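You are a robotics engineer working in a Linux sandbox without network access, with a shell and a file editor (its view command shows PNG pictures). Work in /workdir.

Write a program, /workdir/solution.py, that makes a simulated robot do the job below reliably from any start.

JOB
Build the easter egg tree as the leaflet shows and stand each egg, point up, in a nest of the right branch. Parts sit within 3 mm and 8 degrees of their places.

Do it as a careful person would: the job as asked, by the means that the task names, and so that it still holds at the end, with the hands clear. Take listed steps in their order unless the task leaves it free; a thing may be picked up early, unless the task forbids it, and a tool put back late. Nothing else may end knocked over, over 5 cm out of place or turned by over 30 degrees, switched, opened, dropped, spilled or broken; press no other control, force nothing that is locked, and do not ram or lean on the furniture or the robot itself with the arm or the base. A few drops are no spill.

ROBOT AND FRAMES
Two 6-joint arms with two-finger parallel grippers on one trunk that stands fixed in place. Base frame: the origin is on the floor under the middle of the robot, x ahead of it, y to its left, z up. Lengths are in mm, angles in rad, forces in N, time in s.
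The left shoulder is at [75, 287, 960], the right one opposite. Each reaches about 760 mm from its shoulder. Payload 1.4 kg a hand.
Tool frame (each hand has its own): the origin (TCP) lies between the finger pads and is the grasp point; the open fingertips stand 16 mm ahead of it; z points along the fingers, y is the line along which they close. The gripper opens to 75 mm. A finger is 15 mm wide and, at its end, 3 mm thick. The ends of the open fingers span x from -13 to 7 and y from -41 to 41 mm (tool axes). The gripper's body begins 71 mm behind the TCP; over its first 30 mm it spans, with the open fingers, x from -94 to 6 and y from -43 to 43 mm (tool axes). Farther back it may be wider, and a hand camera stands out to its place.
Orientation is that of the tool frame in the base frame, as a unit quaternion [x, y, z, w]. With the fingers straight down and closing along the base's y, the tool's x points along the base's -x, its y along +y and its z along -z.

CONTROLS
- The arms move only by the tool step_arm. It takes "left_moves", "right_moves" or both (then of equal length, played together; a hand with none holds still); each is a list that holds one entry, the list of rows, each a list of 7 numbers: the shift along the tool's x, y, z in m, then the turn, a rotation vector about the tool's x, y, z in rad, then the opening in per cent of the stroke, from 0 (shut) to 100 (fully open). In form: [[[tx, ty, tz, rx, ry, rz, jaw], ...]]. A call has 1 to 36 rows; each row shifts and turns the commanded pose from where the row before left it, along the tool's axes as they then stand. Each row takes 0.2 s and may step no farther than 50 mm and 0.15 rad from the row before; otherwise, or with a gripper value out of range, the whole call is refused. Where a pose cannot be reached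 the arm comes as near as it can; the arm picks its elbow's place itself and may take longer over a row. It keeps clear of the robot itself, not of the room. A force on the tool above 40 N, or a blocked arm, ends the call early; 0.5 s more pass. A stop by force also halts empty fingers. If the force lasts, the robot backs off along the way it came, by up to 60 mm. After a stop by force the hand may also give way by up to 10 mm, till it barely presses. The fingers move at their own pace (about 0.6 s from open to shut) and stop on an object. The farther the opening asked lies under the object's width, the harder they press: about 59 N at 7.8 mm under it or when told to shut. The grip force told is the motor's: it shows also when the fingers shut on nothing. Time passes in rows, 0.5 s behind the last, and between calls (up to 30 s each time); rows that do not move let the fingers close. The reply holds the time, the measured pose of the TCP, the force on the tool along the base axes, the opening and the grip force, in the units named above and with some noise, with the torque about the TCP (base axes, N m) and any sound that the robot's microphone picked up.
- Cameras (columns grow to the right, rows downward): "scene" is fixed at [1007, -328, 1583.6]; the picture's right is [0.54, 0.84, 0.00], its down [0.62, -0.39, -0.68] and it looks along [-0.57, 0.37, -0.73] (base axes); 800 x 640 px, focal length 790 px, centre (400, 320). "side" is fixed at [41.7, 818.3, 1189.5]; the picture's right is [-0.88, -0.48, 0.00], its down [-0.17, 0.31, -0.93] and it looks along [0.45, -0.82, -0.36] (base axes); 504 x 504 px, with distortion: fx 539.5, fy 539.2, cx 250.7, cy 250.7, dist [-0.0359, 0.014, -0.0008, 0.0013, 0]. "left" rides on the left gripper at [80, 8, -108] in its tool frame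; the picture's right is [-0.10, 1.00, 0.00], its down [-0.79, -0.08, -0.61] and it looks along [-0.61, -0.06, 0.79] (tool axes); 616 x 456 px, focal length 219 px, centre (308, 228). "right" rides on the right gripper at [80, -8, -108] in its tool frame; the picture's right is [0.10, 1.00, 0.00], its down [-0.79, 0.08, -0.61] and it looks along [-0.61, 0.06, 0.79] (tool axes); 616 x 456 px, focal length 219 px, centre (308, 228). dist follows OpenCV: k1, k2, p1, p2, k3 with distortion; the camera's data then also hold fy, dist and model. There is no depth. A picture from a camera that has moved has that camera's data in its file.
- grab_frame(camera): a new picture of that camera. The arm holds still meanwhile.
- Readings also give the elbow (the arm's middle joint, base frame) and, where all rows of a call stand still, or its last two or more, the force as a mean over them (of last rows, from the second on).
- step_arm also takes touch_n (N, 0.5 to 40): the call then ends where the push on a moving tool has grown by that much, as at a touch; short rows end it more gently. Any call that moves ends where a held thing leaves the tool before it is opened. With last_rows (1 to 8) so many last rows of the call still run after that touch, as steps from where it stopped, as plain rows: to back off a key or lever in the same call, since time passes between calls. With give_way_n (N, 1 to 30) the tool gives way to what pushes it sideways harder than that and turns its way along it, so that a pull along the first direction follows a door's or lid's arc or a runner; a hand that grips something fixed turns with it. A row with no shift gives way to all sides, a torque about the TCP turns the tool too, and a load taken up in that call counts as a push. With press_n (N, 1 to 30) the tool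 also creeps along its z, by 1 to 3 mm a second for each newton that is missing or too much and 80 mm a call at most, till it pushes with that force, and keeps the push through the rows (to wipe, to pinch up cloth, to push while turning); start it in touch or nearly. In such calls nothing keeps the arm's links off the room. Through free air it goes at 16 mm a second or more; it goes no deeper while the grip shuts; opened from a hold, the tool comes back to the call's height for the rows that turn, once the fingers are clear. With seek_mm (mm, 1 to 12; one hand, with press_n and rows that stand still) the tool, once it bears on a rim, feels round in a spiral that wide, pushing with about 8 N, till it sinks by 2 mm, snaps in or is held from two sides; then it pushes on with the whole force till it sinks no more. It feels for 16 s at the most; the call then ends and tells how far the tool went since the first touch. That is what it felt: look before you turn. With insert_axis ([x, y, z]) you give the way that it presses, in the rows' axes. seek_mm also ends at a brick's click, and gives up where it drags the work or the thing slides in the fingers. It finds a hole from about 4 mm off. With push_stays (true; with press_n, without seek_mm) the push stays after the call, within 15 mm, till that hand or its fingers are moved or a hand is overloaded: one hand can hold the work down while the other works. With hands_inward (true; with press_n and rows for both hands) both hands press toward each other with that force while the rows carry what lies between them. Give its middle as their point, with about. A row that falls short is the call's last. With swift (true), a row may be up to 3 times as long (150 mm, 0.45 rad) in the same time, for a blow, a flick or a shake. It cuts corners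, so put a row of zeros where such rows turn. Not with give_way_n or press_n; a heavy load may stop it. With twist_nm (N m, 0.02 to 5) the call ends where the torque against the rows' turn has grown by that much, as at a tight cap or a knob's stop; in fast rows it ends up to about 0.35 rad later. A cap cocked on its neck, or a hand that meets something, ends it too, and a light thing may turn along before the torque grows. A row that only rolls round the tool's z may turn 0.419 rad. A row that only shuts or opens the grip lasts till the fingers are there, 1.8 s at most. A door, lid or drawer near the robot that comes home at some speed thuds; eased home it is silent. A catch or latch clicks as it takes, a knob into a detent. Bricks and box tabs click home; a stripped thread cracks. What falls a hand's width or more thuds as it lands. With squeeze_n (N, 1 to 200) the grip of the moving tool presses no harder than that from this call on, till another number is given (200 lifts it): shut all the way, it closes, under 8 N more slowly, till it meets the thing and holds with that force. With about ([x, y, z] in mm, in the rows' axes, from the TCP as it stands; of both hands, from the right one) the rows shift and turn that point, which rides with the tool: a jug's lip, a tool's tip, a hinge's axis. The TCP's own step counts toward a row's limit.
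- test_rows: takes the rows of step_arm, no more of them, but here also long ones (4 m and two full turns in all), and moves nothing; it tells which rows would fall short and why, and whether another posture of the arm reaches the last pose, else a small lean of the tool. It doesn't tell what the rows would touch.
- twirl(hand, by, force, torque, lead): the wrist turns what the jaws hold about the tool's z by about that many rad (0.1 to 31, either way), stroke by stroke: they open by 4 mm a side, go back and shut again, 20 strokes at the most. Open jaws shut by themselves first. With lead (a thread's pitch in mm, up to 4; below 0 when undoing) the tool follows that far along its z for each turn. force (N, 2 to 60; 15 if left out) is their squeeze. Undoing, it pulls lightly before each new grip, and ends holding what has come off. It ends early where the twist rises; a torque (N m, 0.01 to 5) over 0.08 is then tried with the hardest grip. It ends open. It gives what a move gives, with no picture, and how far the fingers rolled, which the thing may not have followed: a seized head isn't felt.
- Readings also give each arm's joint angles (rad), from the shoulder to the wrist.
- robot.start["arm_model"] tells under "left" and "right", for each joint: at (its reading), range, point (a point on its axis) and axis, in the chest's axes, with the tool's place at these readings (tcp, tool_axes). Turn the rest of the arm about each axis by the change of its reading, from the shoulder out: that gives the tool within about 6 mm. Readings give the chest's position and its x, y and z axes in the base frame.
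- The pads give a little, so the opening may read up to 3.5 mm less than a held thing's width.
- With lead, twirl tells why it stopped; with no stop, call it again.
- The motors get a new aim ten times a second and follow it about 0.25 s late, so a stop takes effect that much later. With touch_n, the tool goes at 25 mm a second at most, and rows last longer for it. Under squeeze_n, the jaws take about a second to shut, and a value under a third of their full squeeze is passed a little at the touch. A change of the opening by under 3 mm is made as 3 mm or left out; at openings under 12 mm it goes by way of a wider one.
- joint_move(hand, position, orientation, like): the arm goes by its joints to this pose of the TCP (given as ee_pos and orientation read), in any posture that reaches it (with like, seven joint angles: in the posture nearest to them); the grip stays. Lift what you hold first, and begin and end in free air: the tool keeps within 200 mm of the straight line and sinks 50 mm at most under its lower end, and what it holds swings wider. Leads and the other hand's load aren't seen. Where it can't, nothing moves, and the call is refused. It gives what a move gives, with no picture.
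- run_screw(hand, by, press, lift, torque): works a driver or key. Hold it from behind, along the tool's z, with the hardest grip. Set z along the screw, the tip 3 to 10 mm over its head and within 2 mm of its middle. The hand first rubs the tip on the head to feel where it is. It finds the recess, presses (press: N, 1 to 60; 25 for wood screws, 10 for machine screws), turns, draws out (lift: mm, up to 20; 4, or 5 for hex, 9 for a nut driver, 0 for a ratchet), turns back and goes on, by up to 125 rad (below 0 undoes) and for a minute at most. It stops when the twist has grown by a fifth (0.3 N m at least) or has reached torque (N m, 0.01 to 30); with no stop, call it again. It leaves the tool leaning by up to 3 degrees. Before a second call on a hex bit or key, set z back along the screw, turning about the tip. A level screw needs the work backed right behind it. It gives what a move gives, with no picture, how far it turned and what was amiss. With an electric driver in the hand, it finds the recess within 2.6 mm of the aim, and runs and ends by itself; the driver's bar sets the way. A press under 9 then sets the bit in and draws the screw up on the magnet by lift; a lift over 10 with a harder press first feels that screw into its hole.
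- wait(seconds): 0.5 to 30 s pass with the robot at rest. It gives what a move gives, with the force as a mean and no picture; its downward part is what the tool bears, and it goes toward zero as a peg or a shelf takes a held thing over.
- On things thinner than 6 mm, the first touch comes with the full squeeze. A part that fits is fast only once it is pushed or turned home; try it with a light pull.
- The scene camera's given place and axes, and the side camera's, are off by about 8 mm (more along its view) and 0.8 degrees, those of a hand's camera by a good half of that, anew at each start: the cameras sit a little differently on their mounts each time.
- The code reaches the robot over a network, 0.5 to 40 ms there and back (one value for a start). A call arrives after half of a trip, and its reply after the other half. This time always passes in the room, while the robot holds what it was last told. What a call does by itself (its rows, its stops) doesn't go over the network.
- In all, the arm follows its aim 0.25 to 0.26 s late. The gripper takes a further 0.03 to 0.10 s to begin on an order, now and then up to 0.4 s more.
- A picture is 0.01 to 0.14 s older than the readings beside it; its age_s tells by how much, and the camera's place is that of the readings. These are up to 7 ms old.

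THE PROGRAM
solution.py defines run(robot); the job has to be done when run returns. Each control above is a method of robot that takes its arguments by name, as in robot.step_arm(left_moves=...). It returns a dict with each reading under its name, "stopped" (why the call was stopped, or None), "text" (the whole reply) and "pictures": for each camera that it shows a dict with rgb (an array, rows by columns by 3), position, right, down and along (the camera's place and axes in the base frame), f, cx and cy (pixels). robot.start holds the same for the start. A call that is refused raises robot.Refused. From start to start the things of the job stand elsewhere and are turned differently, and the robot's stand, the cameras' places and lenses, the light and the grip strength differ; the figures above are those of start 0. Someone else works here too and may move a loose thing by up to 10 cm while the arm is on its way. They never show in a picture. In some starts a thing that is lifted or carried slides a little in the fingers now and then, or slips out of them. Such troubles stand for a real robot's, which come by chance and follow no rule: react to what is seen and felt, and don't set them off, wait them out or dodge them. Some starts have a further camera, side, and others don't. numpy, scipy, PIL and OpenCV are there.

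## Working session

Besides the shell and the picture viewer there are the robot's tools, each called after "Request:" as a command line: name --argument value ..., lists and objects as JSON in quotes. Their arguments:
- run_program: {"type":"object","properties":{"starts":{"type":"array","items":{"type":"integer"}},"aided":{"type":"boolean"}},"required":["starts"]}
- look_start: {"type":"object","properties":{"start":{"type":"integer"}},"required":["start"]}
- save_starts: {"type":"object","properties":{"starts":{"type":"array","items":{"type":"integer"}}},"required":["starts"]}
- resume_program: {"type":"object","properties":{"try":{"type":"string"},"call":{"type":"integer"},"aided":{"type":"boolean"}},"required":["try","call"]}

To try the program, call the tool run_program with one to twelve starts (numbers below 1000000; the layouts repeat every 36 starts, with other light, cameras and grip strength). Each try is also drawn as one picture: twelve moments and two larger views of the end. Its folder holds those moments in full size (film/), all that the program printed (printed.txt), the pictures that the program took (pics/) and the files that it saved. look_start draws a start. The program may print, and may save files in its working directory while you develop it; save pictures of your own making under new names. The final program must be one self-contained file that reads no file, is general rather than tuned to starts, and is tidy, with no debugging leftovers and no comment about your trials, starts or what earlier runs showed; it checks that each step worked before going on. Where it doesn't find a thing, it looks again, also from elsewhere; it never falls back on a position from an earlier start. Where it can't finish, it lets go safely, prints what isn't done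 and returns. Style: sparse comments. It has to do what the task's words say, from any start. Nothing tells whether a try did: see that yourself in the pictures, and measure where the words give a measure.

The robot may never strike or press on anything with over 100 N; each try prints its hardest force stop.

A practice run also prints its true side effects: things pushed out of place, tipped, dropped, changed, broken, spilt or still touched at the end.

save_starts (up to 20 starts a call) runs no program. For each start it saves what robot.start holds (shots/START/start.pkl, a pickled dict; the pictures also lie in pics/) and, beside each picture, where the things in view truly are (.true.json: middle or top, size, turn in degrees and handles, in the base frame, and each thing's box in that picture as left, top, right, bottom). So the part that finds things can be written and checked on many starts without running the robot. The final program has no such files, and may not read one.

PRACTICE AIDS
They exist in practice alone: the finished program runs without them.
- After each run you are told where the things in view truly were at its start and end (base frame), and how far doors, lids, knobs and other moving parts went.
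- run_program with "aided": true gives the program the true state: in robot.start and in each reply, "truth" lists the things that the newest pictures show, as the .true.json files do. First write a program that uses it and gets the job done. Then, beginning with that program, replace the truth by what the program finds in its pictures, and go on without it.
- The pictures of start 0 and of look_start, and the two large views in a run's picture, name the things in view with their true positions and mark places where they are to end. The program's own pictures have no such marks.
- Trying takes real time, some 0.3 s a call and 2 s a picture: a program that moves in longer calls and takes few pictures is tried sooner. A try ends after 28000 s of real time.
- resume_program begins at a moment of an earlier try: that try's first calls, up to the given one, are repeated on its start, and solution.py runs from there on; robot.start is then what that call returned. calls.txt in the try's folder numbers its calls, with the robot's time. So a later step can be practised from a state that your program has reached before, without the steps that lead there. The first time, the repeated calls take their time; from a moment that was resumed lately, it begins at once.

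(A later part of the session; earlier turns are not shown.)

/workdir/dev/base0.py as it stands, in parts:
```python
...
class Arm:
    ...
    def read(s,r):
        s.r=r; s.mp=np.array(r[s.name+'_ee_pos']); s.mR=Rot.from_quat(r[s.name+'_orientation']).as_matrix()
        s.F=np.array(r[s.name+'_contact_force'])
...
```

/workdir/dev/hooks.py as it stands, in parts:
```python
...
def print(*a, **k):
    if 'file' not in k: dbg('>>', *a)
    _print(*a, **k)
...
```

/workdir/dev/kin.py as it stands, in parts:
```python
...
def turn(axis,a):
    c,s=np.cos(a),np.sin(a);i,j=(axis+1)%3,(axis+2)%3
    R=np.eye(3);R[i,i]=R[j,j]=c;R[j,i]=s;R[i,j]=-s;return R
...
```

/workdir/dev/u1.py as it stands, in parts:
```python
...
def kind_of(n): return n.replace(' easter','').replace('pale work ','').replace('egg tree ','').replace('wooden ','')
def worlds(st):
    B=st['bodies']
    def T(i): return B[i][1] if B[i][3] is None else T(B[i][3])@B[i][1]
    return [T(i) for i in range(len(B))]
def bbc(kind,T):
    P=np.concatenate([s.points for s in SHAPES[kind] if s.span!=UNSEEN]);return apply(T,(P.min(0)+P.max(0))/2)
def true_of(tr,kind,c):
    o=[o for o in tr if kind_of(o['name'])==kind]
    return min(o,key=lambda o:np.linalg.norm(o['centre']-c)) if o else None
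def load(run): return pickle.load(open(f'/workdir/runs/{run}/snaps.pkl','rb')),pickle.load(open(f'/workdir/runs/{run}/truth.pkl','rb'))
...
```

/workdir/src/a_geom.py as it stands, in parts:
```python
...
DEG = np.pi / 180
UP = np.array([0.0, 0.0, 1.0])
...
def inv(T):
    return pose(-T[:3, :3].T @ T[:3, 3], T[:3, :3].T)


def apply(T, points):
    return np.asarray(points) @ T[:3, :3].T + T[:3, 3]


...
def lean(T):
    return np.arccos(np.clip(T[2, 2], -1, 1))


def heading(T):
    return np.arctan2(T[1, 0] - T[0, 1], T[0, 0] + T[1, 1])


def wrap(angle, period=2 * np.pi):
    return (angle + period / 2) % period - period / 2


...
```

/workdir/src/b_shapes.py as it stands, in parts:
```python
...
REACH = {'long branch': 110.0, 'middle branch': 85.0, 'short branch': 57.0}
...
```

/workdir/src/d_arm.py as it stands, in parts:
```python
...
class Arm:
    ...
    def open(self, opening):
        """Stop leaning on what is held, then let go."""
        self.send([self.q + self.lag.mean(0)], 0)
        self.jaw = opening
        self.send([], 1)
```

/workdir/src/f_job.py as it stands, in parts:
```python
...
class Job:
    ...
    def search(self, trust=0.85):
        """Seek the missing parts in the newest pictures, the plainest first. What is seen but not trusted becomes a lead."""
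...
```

```bash
cd /workdir && cat > dev/u3.py <<'E'
# true tilts of the things on the tree, whenever they change
import sys
sys.argv,A=sys.argv[:1],sys.argv[1:]
exec(open('/workdir/dev/u1.py').read().split("if __name__")[0])
for run in A:
    SN,TR=load(run);last={};print('==',run);foot=next(np.array(o['centre']) for t in TR.values() for o in t if 'foot' in o['name'])
    for k,sn in enumerate(SN):
        st=sn['after'];tr=(TR.get(st['pic']) or [])+(TR.get(st['pic']-1) or [] if len(sn['arms'])==2 else []);out=[]
        W=worlds(st);B=st['bodies'];held=[x['held'] for x in st['arms'] if x['held'] is not None]
        for o in tr:
            kd=kind_of(o['name']);c=np.array(o['centre'])-foot
            if not(kd.endswith('egg') or kd in REACH) or c[2]<40 or np.hypot(*c[:2])>130: continue
            key=kd[:2]+('' if kd in REACH else '+-'[int(c[:2][abs(c[:2]).argmax()]<0)])
            mine=[i for i in range(len(B)) if B[i][0]==kd and np.linalg.norm(bbc(kd,W[i])-o['centre'])<35]
            h='*' if mine and mine[0] in held else ''
            if abs(o['tilt']-last.get(key,(0,''))[0])>(2 if kd in REACH else 1) or h!=last.get(key,(0,''))[1] and kd not in REACH:
                last[key]=(o['tilt'],h);out.append('%s%s:%d(%s)'%(key,h,o['tilt'],'%.0f'%(lean(W[mine[0]])/DEG) if mine else '?'))
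        if out: print('#%d'%k,*out,end='  ')
    print('\nEND',{k:v[0] for k,v in last.items()})
E
python3 dev/u3.py 011_start36 011_start43 011_start45 011_start49 011_start51 | fold -w 220
```

```text
== 011_start36
#108 re+*:3(0)  #112 lo:4(4) mi:4(4) sh:4(4)  #113 re+:4(3)  #118 re-*:2(1)  #120 lo:1(1) re-*:4(1) re+:1(2) mi:1(3) sh:1(2)  #121 lo:4(4) re+:4(6) mi:4(2) sh:4(3)  #123 lo:0(1) re-:0(2) re+:0(3) mi:0(1) sh:0(0)  #127 bl
+*:1(1)  #129 bl+*:3(1)  #130 mi:3(3) sh:3(3)  #132 mi:8(8) bl+:8(5) sh:8(6)  #137 bl-*:0(0)  #139 mi:0(1) bl+:0(3) sh:0(1)  #140 bl-:0(1)  #147 ye+*:2(1)  #148 ye+*:0(1)  #149 sh:4(4)  #151 bl-:2(1) bl+:2(3) ye+*:2(1) r
e-:2(1) re+:2(3)  #152 re-:0(1) re+:0(2) bl-:0(2) bl+:0(4) sh:8(9) ye+:33(6)  #163 ye-*:1(2) ye+:35(?)  #166 sh:0(1) ye+:27(?)  #167 ye-:0(2)  #172 ye-*:0(2)  #173 mi:5(2) bl-:5(2) bl+:5(4) sh:17(4) ye+*:2(0) ye+:42(?) y
e+*:2(0) ye+:42(?)  #174 ye+*:1(3) ye+:42(?) ye+*:1(3) ye+:42(?)  #175 lo:3(3) re-:3(3) re+:3(4) ye+*:2(4) ye+:37(?) ye+*:2(4) ye+:37(?)  #176 ye+*:2(3) ye+:37(?) ye+*:2(3) ye+:37(?)  #177 ye+*:3(4) ye+:37(?) ye+*:3(4) y
e+:37(?)  #178 re-:1(3) re+:1(2) ye+:9(5) ye+:37(?) ye+:9(5) ye+:37(?)  #179 re-:4(4) re+:4(3) mi:8(3) bl-:8(4) bl+:8(5) ye+:42(?)  #182 lo:30(4) re-:64(?) mi:42(?) sh:53(?)  #183 mi:49(?) sh:65(?)  #184 lo:13(4) re-:72(
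5) mi:61(?) sh:74(?)  #185 lo:1(4) re+:63(3) mi:128(?)  #200 re-:68(4)  #201 re-:66(4)  #202 re-:64(4)  
END {'re+': 63, 'lo': 1, 'mi': 128, 'sh': 74, 're-': 64, 'bl+': 8, 'bl-': 8, 'ye+': 42, 'ye-': 0}
== 011_start43
#103 re+*:1(1)  #106 lo:5(5) mi:5(4) sh:5(5)  #108 re+:6(3)  #114 re-*:1(1)  #116 lo:1(1) re+:1(2) mi:1(3) sh:1(2)  #117 re+:3(6)  #118 lo:6(5) re+:6(8) mi:6(1) sh:6(6)  #119 lo:0(2) re-:25(2) re+:0(5) mi:0(4) sh:0(1)  #
125 bl-*:2(1)  #128 mi:3(3) bl-:3(3) sh:3(3)  #132 bl-*:3(3)  #133 re-:27(3) mi:0(0) bl+*:1(2) sh:0(1)  #134 mi:7(7) bl+*:3(1) sh:7(6)  #135 re-:30(4)  #138 mi:2(3) bl+:3(4) sh:2(3)  #141 bl+*:2(4)  #142 re-:33(3)  #144 
mi:5(5) sh:5(4)  #147 mi:8(8) bl+:8(3) sh:8(7)  #154 re-:35(3) re+:2(3) bl-*:0(1)  #155 re+:0(2) mi:0(1) bl+:0(4) sh:0(2)  #156 bl-:0(0)  #163 ye+*:12(3)  #164 ye+*:5(3)  #165 ye+*:3(1)  #167 sh:4(4)  #169 sh:8(8) ye+:8(
2)  #182 ye-*:43(1)  #184 re-:41(5) sh:1(1) ye-*:24(4) ye+:1(1)  #185 ye-*:26(2) ye+:3(2)  #186 sh:5(5) ye+:5(4)  #187 sh:0(0) ye-:32(5) ye+:0(2)  #188 ye-:35(?)  #282 re-:60(?)  
END {'re+': 0, 'lo': 0, 'mi': 0, 'sh': 0, 're-': 60, 'bl-': 0, 'bl+': 0, 'ye+': 0, 'ye-': 35}
== 011_start45
#55 mi*:3(3)  #57 mi*:0(0)  #101 re+*:1(2)  #104 lo:3(4) mi:3(4) sh:3(4)  #105 re+*:3(0)  #106 re+:4(4)  #112 re-*:2(1)  #114 re+:1(2)  #115 lo:0(1) re-:0(1) mi:0(0) sh:0(1)  #119 bl-*:1(0)  #122 bl-:2(1)  #124 re-:2(4) 
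mi:10(10) bl-:10(10) sh:10(10)  #127 bl-*:10(10)  #128 re-:0(3) mi:0(0) bl+*:0(1) sh:0(1)  #132 mi:8(7) sh:8(9)  #134 bl+:8(3)  #141 bl-*:1(1)  #143 mi:1(1) bl+:1(4) sh:1(3)  #144 bl-:0(2)  #151 ye+*:0(1)  #152 ye+*:2(2)
  #154 sh:8(8) ye+:8(7)  #160 ye-*:1(0)  #162 sh:1(1) ye+:1(1)  #163 ye-:0(1)  
END {'mi': 1, 're+': 1, 'lo': 0, 'sh': 1, 're-': 0, 'bl-': 0, 'bl+': 1, 'ye+': 1, 'ye-': 0}
== 011_start49
#106 re+*:3(1)  #108 lo:3(2) re+*:1(1) mi:3(3) sh:3(2)  #111 re+:18(2)  #118 re-*:2(1)  #120 lo:0(2) re+:2(1) mi:0(1) sh:0(1)  #121 re-:0(3) re+:0(2)  #133 bl+*:16(2)  #135 mi:6(4) bl+*:4(2) sh:6(1)  #136 mi:9(7) sh:9(3)
  #137 bl+*:2(1)  #138 bl+:8(6)  #142 bl-*:1(1)  #144 mi:0(0) bl+:0(4) sh:0(1)  #145 bl-:0(1)  #150 ye+*:2(1)  #152 sh:3(3)  #155 ye+:3(3)  #159 sh:6(6) ye-*:1(2) ye+:6(6)  #161 sh:0(0) ye+:0(2)  #162 ye-:0(3)  
END {'re+': 0, 'lo': 0, 'mi': 0, 'sh': 0, 're-': 0, 'bl+': 0, 'bl-': 0, 'ye+': 0, 'ye-': 0}
== 011_start51
#91 re+*:2(1)  #96 lo:3(3) re+:3(3) mi:3(2) sh:3(2)  #102 re-*:1(1)  #104 lo:0(1) re+:0(2) mi:0(2) sh:0(1)  #105 re-:0(1)  #109 bl+*:3(1)  #112 mi:6(5) sh:6(3)  #113 bl+*:1(1)  #114 mi:10(8) bl+:24(4) sh:10(4)  #115 re-:
2(3) re+:2(5)  #121 bl-*:0(1)  #122 bl-*:2(1)  #123 re-:0(2) re+:0(4) mi:1(1) bl+:17(4) sh:1(2)  #124 bl-:0(1) bl+:0(5)  #131 ye+*:2(1)  #134 sh:4(3)  #136 sh:8(8) ye+:25(3)  #140 ye+*:26(25)  #141 sh:0(2) ye+*:2(1)  #14
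3 sh:5(5)  #146 sh:8(8) ye+:8(8)  
END {'re+': 0, 'lo': 0, 'mi': 1, 'sh': 8, 're-': 0, 'bl+': 0, 'bl-': 0, 'ye+': 8}
```

```bash
cd /workdir && ls pics | head -3; find runs -name "*.png" | grep -v film.png | wc -l; cat > dev/u4.py <<'E'
# bias of the held part against the foot, for all insertions
import sys
sys.argv,A=sys.argv[:1],sys.argv[1:]
exec(open('/workdir/dev/u1.py').read().split("if __name__")[0])
for run in A:
    SN,TR=load(run);rows={};print('==',run)
    for k,sn in enumerate(SN):
        st=sn['after'];W=worlds(st);B=st['bodies'];tr=(TR.get(st['pic']) or [])+(TR.get(st['pic']-1) or [] if len(sn['arms'])==2 else [])
        h=next((x['held'] for x in st['arms'] if x['held'] is not None),None)
        if h is None or len(sn['arms'])<2 or B[h][0].endswith('egg'): continue
        f=st['tree'][0];top=[i for i in st['tree'] if B[i][0] in ('foot','trunk piece')][-1];pg=st['tree'][1] if top==f else top
        ch,cf,ct=bbc(B[h][0],W[h]),bbc('foot',W[f]),bbc(B[top][0],W[top]);th,tf,tt=true_of(tr,B[h][0],ch),true_of(tr,'foot',cf),true_of(tr,B[top][0],ct)
        if not(th and tf and tt): continue
        a=next(x for x in st['arms'] if x['held'] is not None);eye=W[-2+(a['name']=='right')][:3,3]-ch;oth=W[-1-(a['name']=='right')][:3,3]-ch
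        yo=90 if B[h][0] in('bird',) else 0
        rows.setdefault((len(st['tree']),B[h][0]),[]).append(np.r_[(ch-cf-th['centre']+tf['centre'])[:2],(W[pg][:3,3]-cf-tt['centre']+tf['centre'])[:2],wrap(heading(W[h])/DEG-th['yaw'],90),wrap(heading(W[pg])/DEG-tt['yaw'],90),lean(W[h])/DEG,th['tilt'],eye,oth])
    for key,r in rows.items():
        r=np.array(r);m=r[:6].mean(0);print(key[0],key[1][:6],'n%d'%len(r),'held-foot',m[:2],'peg-foot',m[2:4],'rel',m[:2]-m[2:4],'yaw',m[4:6],'lean',m[6:8],'eye',m[8:11].round(),'other',m[11:].round())
E
python3 dev/u4.py 011_start{36,37,38,43,45,49,51,63} | cut -c1-175
```

```text
0
== 011_start36
2 trunk  n5 held-foot [ 0.  -0.2] peg-foot [ 0.1 -0.3] rel [-0.1  0.1] yaw [-3.7 -1.5] lean [0.5 0.4] eye [-62. -80.  92.] other [  58. -235.  158.]
3 long b n6 held-foot [-0.1  0.3] peg-foot [0.4 0.5] rel [-0.5 -0.2] yaw [-1.4 -2.8] lean [0.4 0.2] eye [ 14. 106. 105.] other [-218. -127.  113.]
4 trunk  n9 held-foot [-0.2 -1.1] peg-foot [-0.1  0.4] rel [-0.2 -1.5] yaw [-3.5 -1.8] lean [0.7 1.8] eye [-49. -96.  78.] other [-177.  153.  112.]
5 middle n9 held-foot [ 0.8 -0.2] peg-foot [-0.  -0.1] rel [ 0.9 -0.1] yaw [-1.2 -2.7] lean [0.4 0.2] eye [-123.   15.   88.] other [  10. -259.   61.]
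6 trunk  n5 held-foot [ 0.6 -0.5] peg-foot [-0.  0.] rel [ 0.6 -0.5] yaw [-0.8 -2.5] lean [0.3 1. ] eye [ -21. -120.   54.] other [-243.   59.   93.]
7 short  n5 held-foot [ 0.5 -0. ] peg-foot [ 0.1 -0. ] rel [0.4 0. ] yaw [-1.3  0. ] lean [0.6 0.4] eye [ 18. 137.  64.] other [-222.  -48.  143.]
8 bird n6 held-foot [-0.  -0.1] peg-foot [-0.3  0.3] rel [ 0.3 -0.4] yaw [0.4 0.3] lean [0.5 1. ] eye [-139.   -2.   46.] other [ 13. 269.  35.]
== 011_start37
2 trunk  n7 held-foot [1.9 1.1] peg-foot [ 0.7 -0.1] rel [1.2 1.3] yaw [-1.9 -0.5] lean [0.5 0.7] eye [-74. -83.  68.] other [-213.  130.   34.]
3 long b n25 held-foot [0.1 0.4] peg-foot [3.3 2.5] rel [-3.2 -2.1] yaw [ 0.1 -2.6] lean [0.4 2.3] eye [  3. 114.  89.] other [-220. -128.   51.]
== 011_start38
2 trunk  n7 held-foot [0.7 0.4] peg-foot [-0.4 -0.4] rel [1.1 0.8] yaw [0.9 0.4] lean [0.5 1. ] eye [-65. -53. 103.] other [  55. -231.   35.]
3 long b n14 held-foot [ 0.5 -0.1] peg-foot [-1.3 -0.2] rel [1.8 0.1] yaw [0.3 0.7] lean [0.6 1.8] eye [  2. 101. 102.] other [-219. -148.  107.]
4 trunk  n55 held-foot [1.4 0.7] peg-foot [-0.1  0.5] rel [1.5 0.2] yaw [5.6 1. ] lean [0.4 0.2] eye [-94. -59.  66.] other [-120.  224.   33.]
5 middle n112 held-foot [-0.2  0.8] peg-foot [1.2 3.2] rel [-1.4 -2.4] yaw [ 0.2 -0.7] lean [0.5 1.2] eye [-99.   3. 102.] other [ -16. -240.   98.]
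== 011_start43
2 trunk  n9 held-foot [-0.4 -0.9] peg-foot [ 0.  -0.7] rel [-0.4 -0.2] yaw [-3.6  0.5] lean [0.4 1. ] eye [-56. -53. 102.] other [  60. -235.   81.]
3 long b n9 held-foot [ 0.2 -0. ] peg-foot [1.1 0.5] rel [-1.  -0.5] yaw [ 1.3 -0.6] lean [0.6 1.2] eye [  1. 101. 100.] other [-220. -146.  103.]
4 trunk  n5 held-foot [ 0.5 -0.7] peg-foot [0.8 0.1] rel [-0.2 -0.9] yaw [2.2 1.5] lean [0.6 1.2] eye [ -24. -122.   49.] other [-219.   38.  111.]
5 middle n5 held-foot [0.3 0.3] peg-foot [-0.1  0.9] rel [ 0.4 -0.6] yaw [1. 1.] lean [0.5 0.4] eye [-117.    4.   84.] other [  15. -263.   64.]
6 trunk  n6 held-foot [0.9 0. ] peg-foot [0.5 0.3] rel [ 0.5 -0.3] yaw [-0.1  0.4] lean [0.5 0.5] eye [-77. -96.  49.] other [-168.  146.  112.]
7 short  n7 held-foot [ 0.3 -0.8] peg-foot [0.5 0. ] rel [-0.2 -0.8] yaw [1.2 0.2] lean [0.6 0.5] eye [  3. 131.  61.] other [-249.  -25.   99.]
8 bird n6 held-foot [-0.5 -0.2] peg-foot [ 0.7 -0.4] rel [-1.2  0.2] yaw [-1.2  0.9] lean [0.9 1.8] eye [-126.   -2.   69.] other [  12. -251.   38.]
== 011_start45
2 trunk  n9 held-foot [-0.2  0.5] peg-foot [0.1 0.5] rel [-0.3  0. ] yaw [0.8 1.4] lean [0.6 1.2] eye [ -4. -73. 100.] other [-217. -136.   27.]
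3 long b n5 held-foot [ 0.2 -0.6] peg-foot [ 0.2 -0.3] rel [ 0.1 -0.3] yaw [1.7 0.2] lean [1.1 0.6] eye [  4.  95. 102.] other [-223. -138.  111.]
4 trunk  n13 held-foot [-0.1 -0.7] peg-foot [0.1 0.1] rel [-0.2 -0.9] yaw [-4.1  0.5] lean [0.5 1.5] eye [-66. -62.  91.] other [   7. -265.   27.]
5 middle n6 held-foot [-0.3  0.2] peg-foot [0.1 0.4] rel [-0.3 -0.2] yaw [ 1.8 -1.5] lean [1. 1.] eye [-88.   1. 113.] other [ -11. -245.  102.]
6 trunk  n7 held-foot [-0.8  1. ] peg-foot [-0.6  1.3] rel [-0.2 -0.4] yaw [2.1 1.2] lean [0.4 0.7] eye [ -76. -115.  -60.] other [-110.  119.   89.]
7 short  n5 held-foot [-0.5 -0.3] peg-foot [-0.  -0.1] rel [-0.4 -0.2] yaw [1.6 1.7] lean [0.5 0.4] eye [  4. 124.  66.] other [-217. -132.   57.]
8 bird n5 held-foot [-1.   0.2] peg-foot [0.1 0.2] rel [-1.1  0. ] yaw [3.7 1. ] lean [0.5 0.6] eye [-142.   -9.  -11.] other [-14. 205.  40.]
== 011_start49
2 trunk  n5 held-foot [-0.2 -0. ] peg-foot [ 0.1 -0.1] rel [-0.4  0.1] yaw [-1.4 -0.5] lean [0.9 1.6] eye [-74. -56.  84.] other [-180.  168.   92.]
3 long b n5 held-foot [-0.2  0.2] peg-foot [0.3 0.5] rel [-0.5 -0.3] yaw [-0.1 -0.6] lean [1.  1.2] eye [  5.  99. 117.] other [-210. -123.  116.]
4 trunk  n6 held-foot [ 0.3 -0.4] peg-foot [-0.1  0.4] rel [ 0.4 -0.8] yaw [ 0.7 -0. ] lean [0.3 0.7] eye [ -17. -117.   46.] other [-226.   87.   95.]
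5 middle n6 held-foot [ 0.7 -0.8] peg-foot [ 0.8 -0.7] rel [-0.1 -0. ] yaw [0.3 0.6] lean [0.5 0.3] eye [-117.    9.   96.] other [  21. -258.   63.]
6 trunk  n5 held-foot [ 0.9 -0.5] peg-foot [ 1.3 -0.7] rel [-0.3  0.2] yaw [-2.  -0.5] lean [0.7 0.8] eye [ -49. -123.  -50.] other [-169.   50.   94.]
7 short  n5 held-foot [-0.1  0.4] peg-foot [-0.1 -0. ] rel [0.  0.4] yaw [-0.1 -0.1] lean [0.5 0.4] eye [  7. 134.  71.] other [-229.  -50.  135.]
8 bird n5 held-foot [-1.1 -0.3] peg-foot [-0.   0.3] rel [-1.1 -0.7] yaw [ 0.1 -0.7] lean [0.5 1. ] eye [-119.  -14.   69.] other [ 13. 252.  46.]
== 011_start51
2 trunk  n6 held-foot [ 0.4 -0.4] peg-foot [ 0.2 -0.1] rel [ 0.2 -0.3] yaw [-1.2  0.1] lean [0.4 0.2] eye [-23. -29. 122.] other [  96. -188.   91.]
3 long b n8 held-foot [0.5 0. ] peg-foot [1.6 1.7] rel [-1.1 -1.6] yaw [-0.3  0.2] lean [0.4 1. ] eye [  5. 100. 101.] other [-220. -151.  104.]
4 trunk  n6 held-foot [-1.1  0.1] peg-foot [0.4 0.5] rel [-1.6 -0.4] yaw [0.9 0.9] lean [0.5 2.3] eye [-94.   9.  87.] other [  25. -251.   34.]
5 middle n5 held-foot [-0.4 -0.2] peg-foot [-0.5  0.2] rel [ 0.  -0.4] yaw [-0.3  1.9] lean [0.5 0.4] eye [-99.   7. 103.] other [   9. -241.   59.]
6 trunk  n6 held-foot [0.1 0.4] peg-foot [0.2 0.6] rel [-0.1 -0.2] yaw [-2.5  1. ] lean [0.6 0.5] eye [-61. -55. 105.] other [  62. -234.   87.]
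7 short  n5 held-foot [-0.2  0.2] peg-foot [-0.1  0.4] rel [-0.1 -0.2] yaw [-0.3 -1.5] lean [0.7 0.8] eye [  6. 100. 103.] other [-219. -141.  115.]
8 bird n6 held-foot [-0.7 -0.2] peg-foot [-0.   0.3] rel [-0.7 -0.5] yaw [ 0.4 -0.1] lean [0.8 1.3] eye [-96.  10. 109.] other [  13. -253.   36.]
== 011_start63
2 trunk  n5 held-foot [-0.2  0.8] peg-foot [0.4 0.4] rel [-0.6  0.4] yaw [-0.2  0.4] lean [0.2 0.6] eye [-10. -38. 115.] other [ 135. -220.   99.]
3 long b n118 held-foot [ 0.2 -0.1] peg-foot [1.9 0.4] rel [-1.7 -0.5] yaw [0.1 2.3] lean [0.7 1.8] eye [ 5. 96. 95.] other [-220. -148.  100.]
```

```bash
cd /workdir && cat > dev/u5.py <<'E'
# at each egg release: true offset of the egg from its nest, tilts before and after
import sys
sys.argv,A=sys.argv[:1],sys.argv[1:]
exec(open('/workdir/dev/u1.py').read().split("if __name__")[0])
for run in A:
    SN,TR=load(run);print('==',run)
    def tr_of(sn): return (TR.get(sn['after']['pic']) or [])+(TR.get(sn['after']['pic']-1) or [] if len(sn['arms'])==2 else [])
    for k in range(len(SN)-1):
        st=SN[k]['after'];B=st['bodies'];a=next((x for x in st['arms'] if x['held'] is not None),None)
        if not a or any(x['held'] is not None for x in SN[k+1]['after']['arms']) or not B[a['held']][0].endswith('egg'): continue
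        W=worlds(st);h=a['held'];c=bbc(B[h][0],W[h]);tr=tr_of(SN[k]);te=true_of(tr,B[h][0],c)
        if c[2]<820 or not te: continue
        br=min((i for i in st['tree'] if B[i][0] in REACH),key=lambda i:abs(W[i][2,3]-W[h][2,3]+4));kind=B[br][0];tb=true_of(tr,kind,c)
        side=np.sign(apply(inv(W[br]),c)[0]);loc=apply(inv(W[br]),W[h][:3,3])*(side,side,1)-(REACH[kind],0,4)
        tr2=tr_of(SN[k+1]);te2,tb2=true_of(tr2,B[h][0],c),true_of(tr2,kind,c)
        u=turn(2,tb['yaw']*DEG)[:,0];d=np.array(te['centre'])-tb['centre'];u=u*np.sign(u@d);v=np.cross(UP,u)
        tool=W[-4+(a['name']=='right')];tool2=worlds(SN[k+1]['after'])[-4+(a['name']=='right')]
        print('#%d'%k,B[h][0][:3],a['name'][0],'est off',loc,'true',np.array([d@u-REACH[kind],d@v,d[2]-25]),'tilt egg %d br %d -> %d %d'%(te['tilt'],tb['tilt'],te2['tilt'],tb2['tilt']),'egg moved',np.array([u,v,UP])@(np.array(te2['centre'])-te['centre']),'tool z',np.array([u,v,UP])@tool[:3,2],'y',abs(u@tool[:3,1]).round(1),'egg in tool',apply(inv(tool),apply(W[h],(0,0,24.5))))
E
python3 dev/u5.py 011_start{36,43,45,49,51} | cut -c1-215
```

```text
== 011_start36
#112 red l est off [-0.2 -0.2  3.1] true [-1.  0. -6.] tilt egg 3 br 4 -> 4 4 egg moved [ 3. -2. -2.] tool z [-0.4  0.1 -0.9] y 0.1 egg in tool [-0.4 -0.   9.5]
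#122 red r est off [-1.3  0.2  3.8] true [-2.   2.7 -7. ] tilt egg 3 br 4 -> 0 0 egg moved [-0.9 -1.1  6. ] tool z [-0.  0. -1.] y 0.5 egg in tool [0.9 0.1 3.6]
#131 blu r est off [ 0.2 -0.9  2.8] true [ 0.2 -1.5 -4. ] tilt egg 2 br 3 -> 8 8 egg moved [ 7.9  1.4 -7. ] tool z [-0.1  0.8 -0.6] y 1.0 egg in tool [-0.9  0.5  7.1]
#139 blu r est off [-0.   0.9  1.7] true [0.  0.5 0. ] tilt egg 1 br 0 -> 0 0 egg moved [0. 0. 0.] tool z [-0.3 -0.  -0.9] y 0.1 egg in tool [2.3 0.1 8.1]
#151 yel l est off [-3.  -1.6  5.6] true [-2.7 -0.3 -1. ] tilt egg 2 br 5 -> 33 8 egg moved [16.3  7.7 -8. ] tool z [-0.5 -0.6 -0.7] y 0.8 egg in tool [-8.3 -0.4  5.4]
#166 yel r est off [ 1.2 -1.3  0.9] true [ 2.1 -0.9  1. ] tilt egg 2 br 0 -> 0 0 egg moved [-0.1  1.  -1. ] tool z [-0.3  0.2 -0.9] y 0.6 egg in tool [-0.   0.4  8.1]
#177 yel l est off [-21.7   0.3  29.2] true [-16.   -1.3  18. ] tilt egg 3 br 17 -> 9 15 egg moved [-2.  2. -4.] tool z [-0.5 -0.2 -0.9] y 0.3 egg in tool [-1.6 -0.4  7.4]
== 011_start43
#107 red l est off [-0.1  1.5  3.7] true [-0.9  1.2 -8. ] tilt egg 2 br 5 -> 6 6 egg moved [ 3.  -1.1 -3. ] tool z [-0.4  0.  -0.9] y 0.0 egg in tool [ 1.8 -0.5  6.6]
#118 red r est off [-0.1  0.1  3.3] true [ -2.    0.9 -11. ] tilt egg 1 br 6 -> 25 0 egg moved [ 5.9  3.1 10. ] tool z [-0.1  0.  -1. ] y 0.3 egg in tool [ 1.5 -0.   4.5]
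#127 blu r est off [0.8 0.5 0.8] true [ 1.   0.5 -1. ] tilt egg 1 br 1 -> 3 3 egg moved [ 2.  1. -3.] tool z [-0.4 -0.1 -0.9] y 0.0 egg in tool [-1.5  0.2  8.3]
#137 blu l est off [-0.4  0.1  3.2] true [ -1.    0.5 -10. ] tilt egg 3 br 7 -> 3 2 egg moved [ 2. -1.  6.] tool z [-0.  -0.9 -0.4] y 1.0 egg in tool [-0.3 -0.3  3.3]
#146 blu r est off [-1.1  0.2  4. ] true [-1.9 -0.6 -5. ] tilt egg 1 br 4 -> 8 8 egg moved [ 5.9  2.3 -6. ] tool z [-0.2  1.  -0.2] y 1.0 egg in tool [-4.3 -0.1  2.1]
#155 blu r est off [-2.6 -0.6  0.8] true [-2. -1.  1.] tilt egg 1 br 0 -> 0 0 egg moved [ 0.  1. -1.] tool z [-0.3 -0.1 -0.9] y 0.2 egg in tool [-3.1  0.4  9. ]
#168 yel l est off [-0.5  2.   2.7] true [-1.  2. -3.] tilt egg 3 br 4 -> 8 8 egg moved [ 6.  -2.1 -4. ] tool z [-0.5 -0.7 -0.4] y 0.8 egg in tool [ 3.9 -0.4 13.6]
#186 yel r est off [-0.6  2.8  7.5] true [ 4.  -1.1 -5. ] tilt egg 26 br 5 -> 32 0 egg moved [-0.1 -3.   4. ] tool z [-0.8  0.6 -0.3] y 0.6 egg in tool [ 0.6 -0.5 11.4]
== 011_start45
#105 red l est off [-0.3  2.5  2.6] true [ 0.  3. -4.] tilt egg 3 br 2 -> 4 4 egg moved [ 2. -1. -4.] tool z [-0.6 -0.5 -0.6] y 0.6 egg in tool [ 1.8 -0.7  6.6]
#114 red r est off [-0.8 -0.5  1.8] true [-1.  0. -1.] tilt egg 1 br 1 -> 0 0 egg moved [0. 0. 1.] tool z [-0.6  0.  -0.8] y 0.1 egg in tool [-1.5  0.4  7.7]
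#121 blu r est off [ 0.8 -0.2  1.5] true [ 1.  -0.5 -1. ] tilt egg 1 br 1 -> 2 2 egg moved [ 0.  1. -1.] tool z [-0.5 -0.2 -0.9] y 0.3 egg in tool [-2.2  0.1  7.1]
#133 blu r est off [ 0.2 -0.1  3.7] true [-1.  -1.5 -8. ] tilt egg 1 br 6 -> 8 8 egg moved [ 4.   0.1 -3. ] tool z [-0.1  1.  -0.1] y 1.0 egg in tool [-0.8  0.2  1.6]
#143 blu r est off [-1.7  0.5  2. ] true [-3.  0.  2.] tilt egg 1 br 1 -> 0 0 egg moved [ 1. -1. -2.] tool z [-0.4 -0.2 -0.9] y 0.5 egg in tool [1.5 0.  8.5]
#153 yel l est off [-0.3  0.8  1.8] true [-1.  1.  0.] tilt egg 1 br 1 -> 8 8 egg moved [ 6. -1. -7.] tool z [-0.4 -0.6 -0.6] y 0.8 egg in tool [ 2.3 -0.4  8.4]
#162 yel r est off [-0.8 -2.2  1.8] true [-1.9 -2.1  1. ] tilt egg 0 br 1 -> 0 0 egg moved [ 1.  0. -1.] tool z [-0.5  0.3 -0.8] y 0.5 egg in tool [2.9 0.2 8.8]
== 011_start49
#110 red l est off [-0.8  0.6  4.1] true [-1.  0. -6.] tilt egg 0 br 4 -> 18 5 egg moved [ 9. -1. -3.] tool z [-0.5  0.3 -0.8] y 0.4 egg in tool [ 2.3 -0.5  6. ]
#120 red r est off [-1.1  0.6 -1.3] true [-2.  0.  0.] tilt egg 1 br 0 -> 0 0 egg moved [0. 0. 0.] tool z [-0.  0. -1.] y 0.5 egg in tool [0.1 0.2 6.8]
#137 blu r est off [-2.9 -0.7  6.3] true [-3.  -0.6 -6. ] tilt egg 2 br 7 -> 8 8 egg moved [ 4.   1.1 -6. ] tool z [ 0.1  0.4 -0.9] y 0.9 egg in tool [3.9 0.1 8.6]
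#144 blu r est off [0.4 1.7 1.6] true [0. 2. 0.] tilt egg 1 br 0 -> 0 0 egg moved [0. 0. 0.] tool z [-0.2  0.  -1. ] y 0.0 egg in tool [-0.2  0.5  6.8]
#154 yel r est off [-1.7  0.5  2.2] true [-2.6 -0.6 -1. ] tilt egg 1 br 2 -> 3 3 egg moved [ 1.8 -1.3 -1. ] tool z [-0.2 -0.7 -0.7] y 0.9 egg in tool [-0.1  0.2  7.9]
#161 yel r est off [ 0.8 -1.7  1.7] true [ 1. -2.  0.] tilt egg 2 br 0 -> 0 0 egg moved [0. 1. 0.] tool z [-0.3  0.1 -0.9] y 0.4 egg in tool [-2.5  0.2  7.8]
== 011_start51
#95 red l est off [-0.4  0.3  2.8] true [-1.  1. -4.] tilt egg 2 br 2 -> 3 3 egg moved [ 1. -1. -1.] tool z [ 0.  0. -1.] y 0.6 egg in tool [1.6 0.2 6.8]
#104 red l est off [ 0.3 -0.   1.4] true [0. 1. 1.] tilt egg 2 br 0 -> 0 0 egg moved [ 1.  0. -1.] tool z [ 0.  0. -1.] y 0.6 egg in tool [ 1.3 -0.3  7.2]
#113 blu l est off [-2.  -2.1  5.6] true [-2.  -0.6 -6. ] tilt egg 1 br 6 -> 24 10 egg moved [14.   2.2 -9. ] tool z [ 0.1  0.1 -1. ] y 0.3 egg in tool [-0.2 -0.1  1.6]
#123 blu l est off [0.4 1.9 1.6] true [0. 1. 2.] tilt egg 1 br 1 -> 0 0 egg moved [ 0.  1. -2.] tool z [-0.4  0.2 -0.9] y 0.5 egg in tool [-1.8 -0.3 10.6]
#135 yel l est off [-0.7 -0.6  3.6] true [-3.  0. -4.] tilt egg 2 br 5 -> 25 8 egg moved [15.  1. -4.] tool z [-0.4 -0.1 -0.9] y 0.3 egg in tool [ 0.5 -0.1  5.3]
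#145 yel l est off [-2.   0.8  2.9] true [-1.  0. -4.] tilt egg 1 br 5 -> 8 8 egg moved [ 5.  0. -3.] tool z [ 0.1 -0.  -1. ] y 0.3 egg in tool [ 0.2 -0.1  6. ]
```

```bash
cd /workdir && cat > dev/u6.py <<'E'
import sys,re
sys.argv,A=sys.argv[:1],sys.argv[1:]
exec(open('/workdir/dev/u1.py').read().split("if __name__")[0])
np.set_printoptions(precision=3)
SN,TR=load('011_start36')
for k in range(141,148):
    a=SN[k]['after']['arms'][0];print(k,a['q'],'bias',a['bias'][:6],'lag',(a['lag']*1000).round().tolist(),'cmd-told',(a['command']-a['told'])[:3,3].round(1))
# errors of line / hit over all runs, against elbow bend
import glob
rows=[]
for run in glob.glob('/workdir/runs/011_*'):
    for l in open(run+'/log.txt'):
        m=re.search(r'(line|hit) (.) err \[(.*?)\]',l)
        if m: rows.append((m[1],np.array(m[3].split(),float),run[-2:],l[:12]))
for kind in ('line','hit'):
    e=np.array([r[1] for r in rows if r[0]==kind]);print(kind,len(e),'xy pct',np.percentile(np.hypot(e[:,0],e[:,1]),[25,50,75,90,99]),'z',np.percentile(e[:,2],[1,10,25,50,75,90,99]))
print([(r[0],r[2],r[3],r[1].tolist()) for r in rows if np.linalg.norm(r[1])>14][:40])
E
python3 dev/u6.py; sed -n 475,483p runs/011_start36/calls.txt
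```

```text
141 [-0.93   1.278  0.666  0.381  0.074 -0.023] bias [-0.032 -0.003  0.006 -0.07  -0.052  0.048] lag [[-4.0, -25.0, -20.0, -19.0, -16.0, -14.0], [7.0, 27.0, 19.0, 16.0, 15.0, 9.0]] cmd-told [-1.9 -2.3 -8.4]
142 [-0.937  1.345  0.642  0.322  0.077 -0.026] bias [-0.032 -0.003  0.005 -0.071 -0.053  0.048] lag [[-4.0, -25.0, -20.0, -19.0, -16.0, -14.0], [7.0, 27.0, 19.0, 16.0, 15.0, 9.0]] cmd-told [ -1.9  -4.4 -14.5]
143 [-0.937  1.355  0.644  0.329  0.078 -0.026] bias [-0.032 -0.002  0.005 -0.07  -0.054  0.049] lag [[-5.0, -25.0, -20.0, -19.0, -17.0, -14.0], [7.0, 35.0, 19.0, 23.0, 15.0, 11.0]] cmd-told [ 0.8 -2.2 -0.7]
144 [-0.937  1.379  0.605  0.348  0.077 -0.026] bias [-0.033 -0.002  0.005 -0.071 -0.055  0.048] lag [[-7.0, -25.0, -18.0, -19.0, -17.0, -14.0], [7.0, 32.0, 19.0, 21.0, 15.0, 12.0]] cmd-told [-0.8 -0.6  1. ]
145 [-0.937  1.377  0.607  0.349  0.077 -0.023] bias [-0.033 -0.001  0.005 -0.07  -0.055  0.049] lag [[-7.0, -25.0, -17.0, -19.0, -17.0, -14.0], [7.0, 30.0, 19.0, 19.0, 15.0, 13.0]] cmd-told [-0.1 -0.7  0.8]
146 [-0.939  1.371  0.633  0.333  0.074 -0.025] bias [-0.033 -0.001  0.005 -0.07  -0.055  0.049] lag [[-7.0, -25.0, -17.0, -19.0, -17.0, -14.0], [7.0, 30.0, 19.0, 24.0, 15.0, 14.0]] cmd-told [ 1.3 -2.4  6. ]
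147 [-0.324  0.06   2.06   0.263  0.323  0.2  ] bias [-0.04   0.01  -0.003 -0.089 -0.056  0.034] lag [[-7.0, -23.0, -17.0, -24.0, -17.0, -14.0], [7.0, 30.0, 18.0, 24.0, 15.0, 12.0]] cmd-told [2.4 0.4 6.5]
line 802 xy pct [ 0.901  1.581  2.667  4.358 19.226] z [-10.2    -4.29   -1.8     0.4     4.4     8.     11.699]
hit 829 xy pct [0.762 1.217 2.025 3.2   9.41 ] z [-4.716 -2.5   -1.4   -0.1    1.3    2.7   15.208]
[('line', '45', '[501 741s]  ', [-1.3, 2.6, -14.0]), ('line', '63', '[168 234s]  ', [-14.4, 13.1, 8.3]), ('hit', '63', '[170 236s]  ', [-11.9, 10.3, 11.3]), ('hit', '63', '[172 239s]  ', [-13.0, 11.7, 10.1]), ('hit', '63', '[174 241s]  ', [-13.0, 11.8, 9.8]), ('hit', '63', '[176 243s]  ', [-13.0, 11.8, 9.8]), ('line', '37', '[193 279s]  ', [5.3, -2.1, 13.2]), ('line', '37', '[201 290s]  ', [-12.4, -13.6, 5.5]), ('line', '37', '[203 291s]  ', [-14.7, -13.6, 0.5]), ('line', '37', '[205 293s]  ', [-13.5, -13.7, 3.8]), ('line', '37', '[209 296s]  ', [-24.7, 2.4, -10.7]), ('line', '37', '[224 320s]  ', [-29.5, 14.0, -11.9]), ('line', '37', '[231 332s]  ', [-23.4, 9.6, -8.2]), ('line', '37', '[237 345s]  ', [-33.6, 3.5, -0.3]), ('line', '37', '[264 412s]  ', [-44.2, -14.4, -0.8]), ('line', '43', '[367 536s]  ', [-5.4, -1.7, -14.7]), ('line', '43', '[437 654s]  ', [0.7, -0.0, -14.2]), ('line', '43', '[455 671s]  ', [8.3, -2.4, 22.2]), ('hit', '43', '[531 794s]  ', [-1.5, 5.2, -14.0]), ('line', '36', '[480 696s]  ', [-0.7, -0.1, -31.0]), ('hit', '36', '[568 842s]  ', [1.5, -4.6, 20.9]), ('hit', '36', '[569 844s]  ', [2.6, -5.5, 20.9]), ('hit', '36', '[570 846s]  ', [5.0, -8.0, 21.3]), ('hit', '36', '[571 848s]  ', [5.0, -7.9, 21.1]), ('line', '36', '[572 849s]  ', [4.5, -5.3, 19.6]), ('line', '36', '[575 852s]  ', [4.2, -7.2, 18.4]), ('line', '36', '[578 855s]  ', [8.4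, -6.8, 20.1]), ('hit', '38', '[181 241s]  ', [3.5, 3.0, 17.4]), ('hit', '38', '[182 243s]  ', [3.8, 4.1, 17.2]), ('hit', '38', '[183 245s]  ', [2.6, 2.8, 16.7]), ('hit', '38', '[184 247s]  ', [2.5, 1.6, 16.4]), ('hit', '38', '[187 249s]  ', [1.7, 1.3, 16.3]), ('line', '38', '[229 297s]  ', [10.3, 6.2, 9.9]), ('line', '38', '[517 662s]  ', [-16.5, 14.1, 0.3]), ('line', '38', '[530 676s]  ', [-8.6, 11.1, -2.3]), ('line', '38', '[787 1000s] ', [-13.3, 7.5, -1.9]), ('line', '38', '[964 1234s] ', [10.2, -4.3, 9.9]), ('line', '38', '[965 1236s] ', [10.1, -5.6, 10.0]), ('line', '38', '[983 1259s] ', [8.9, -5.8, 11.4]), ('line', '38', '[984 1260s] ', [10.5, -6.1, 11.6])]
475 689.2 s step_arm
476 689.2 s grab_frame
477 691.2 s step_arm
478 693.6 s step_arm
479 693.6 s grab_frame
480 695.5 s step_arm
481 701.0 s step_arm
482 706.1 s step_arm
483 706.1 s grab_frame
```

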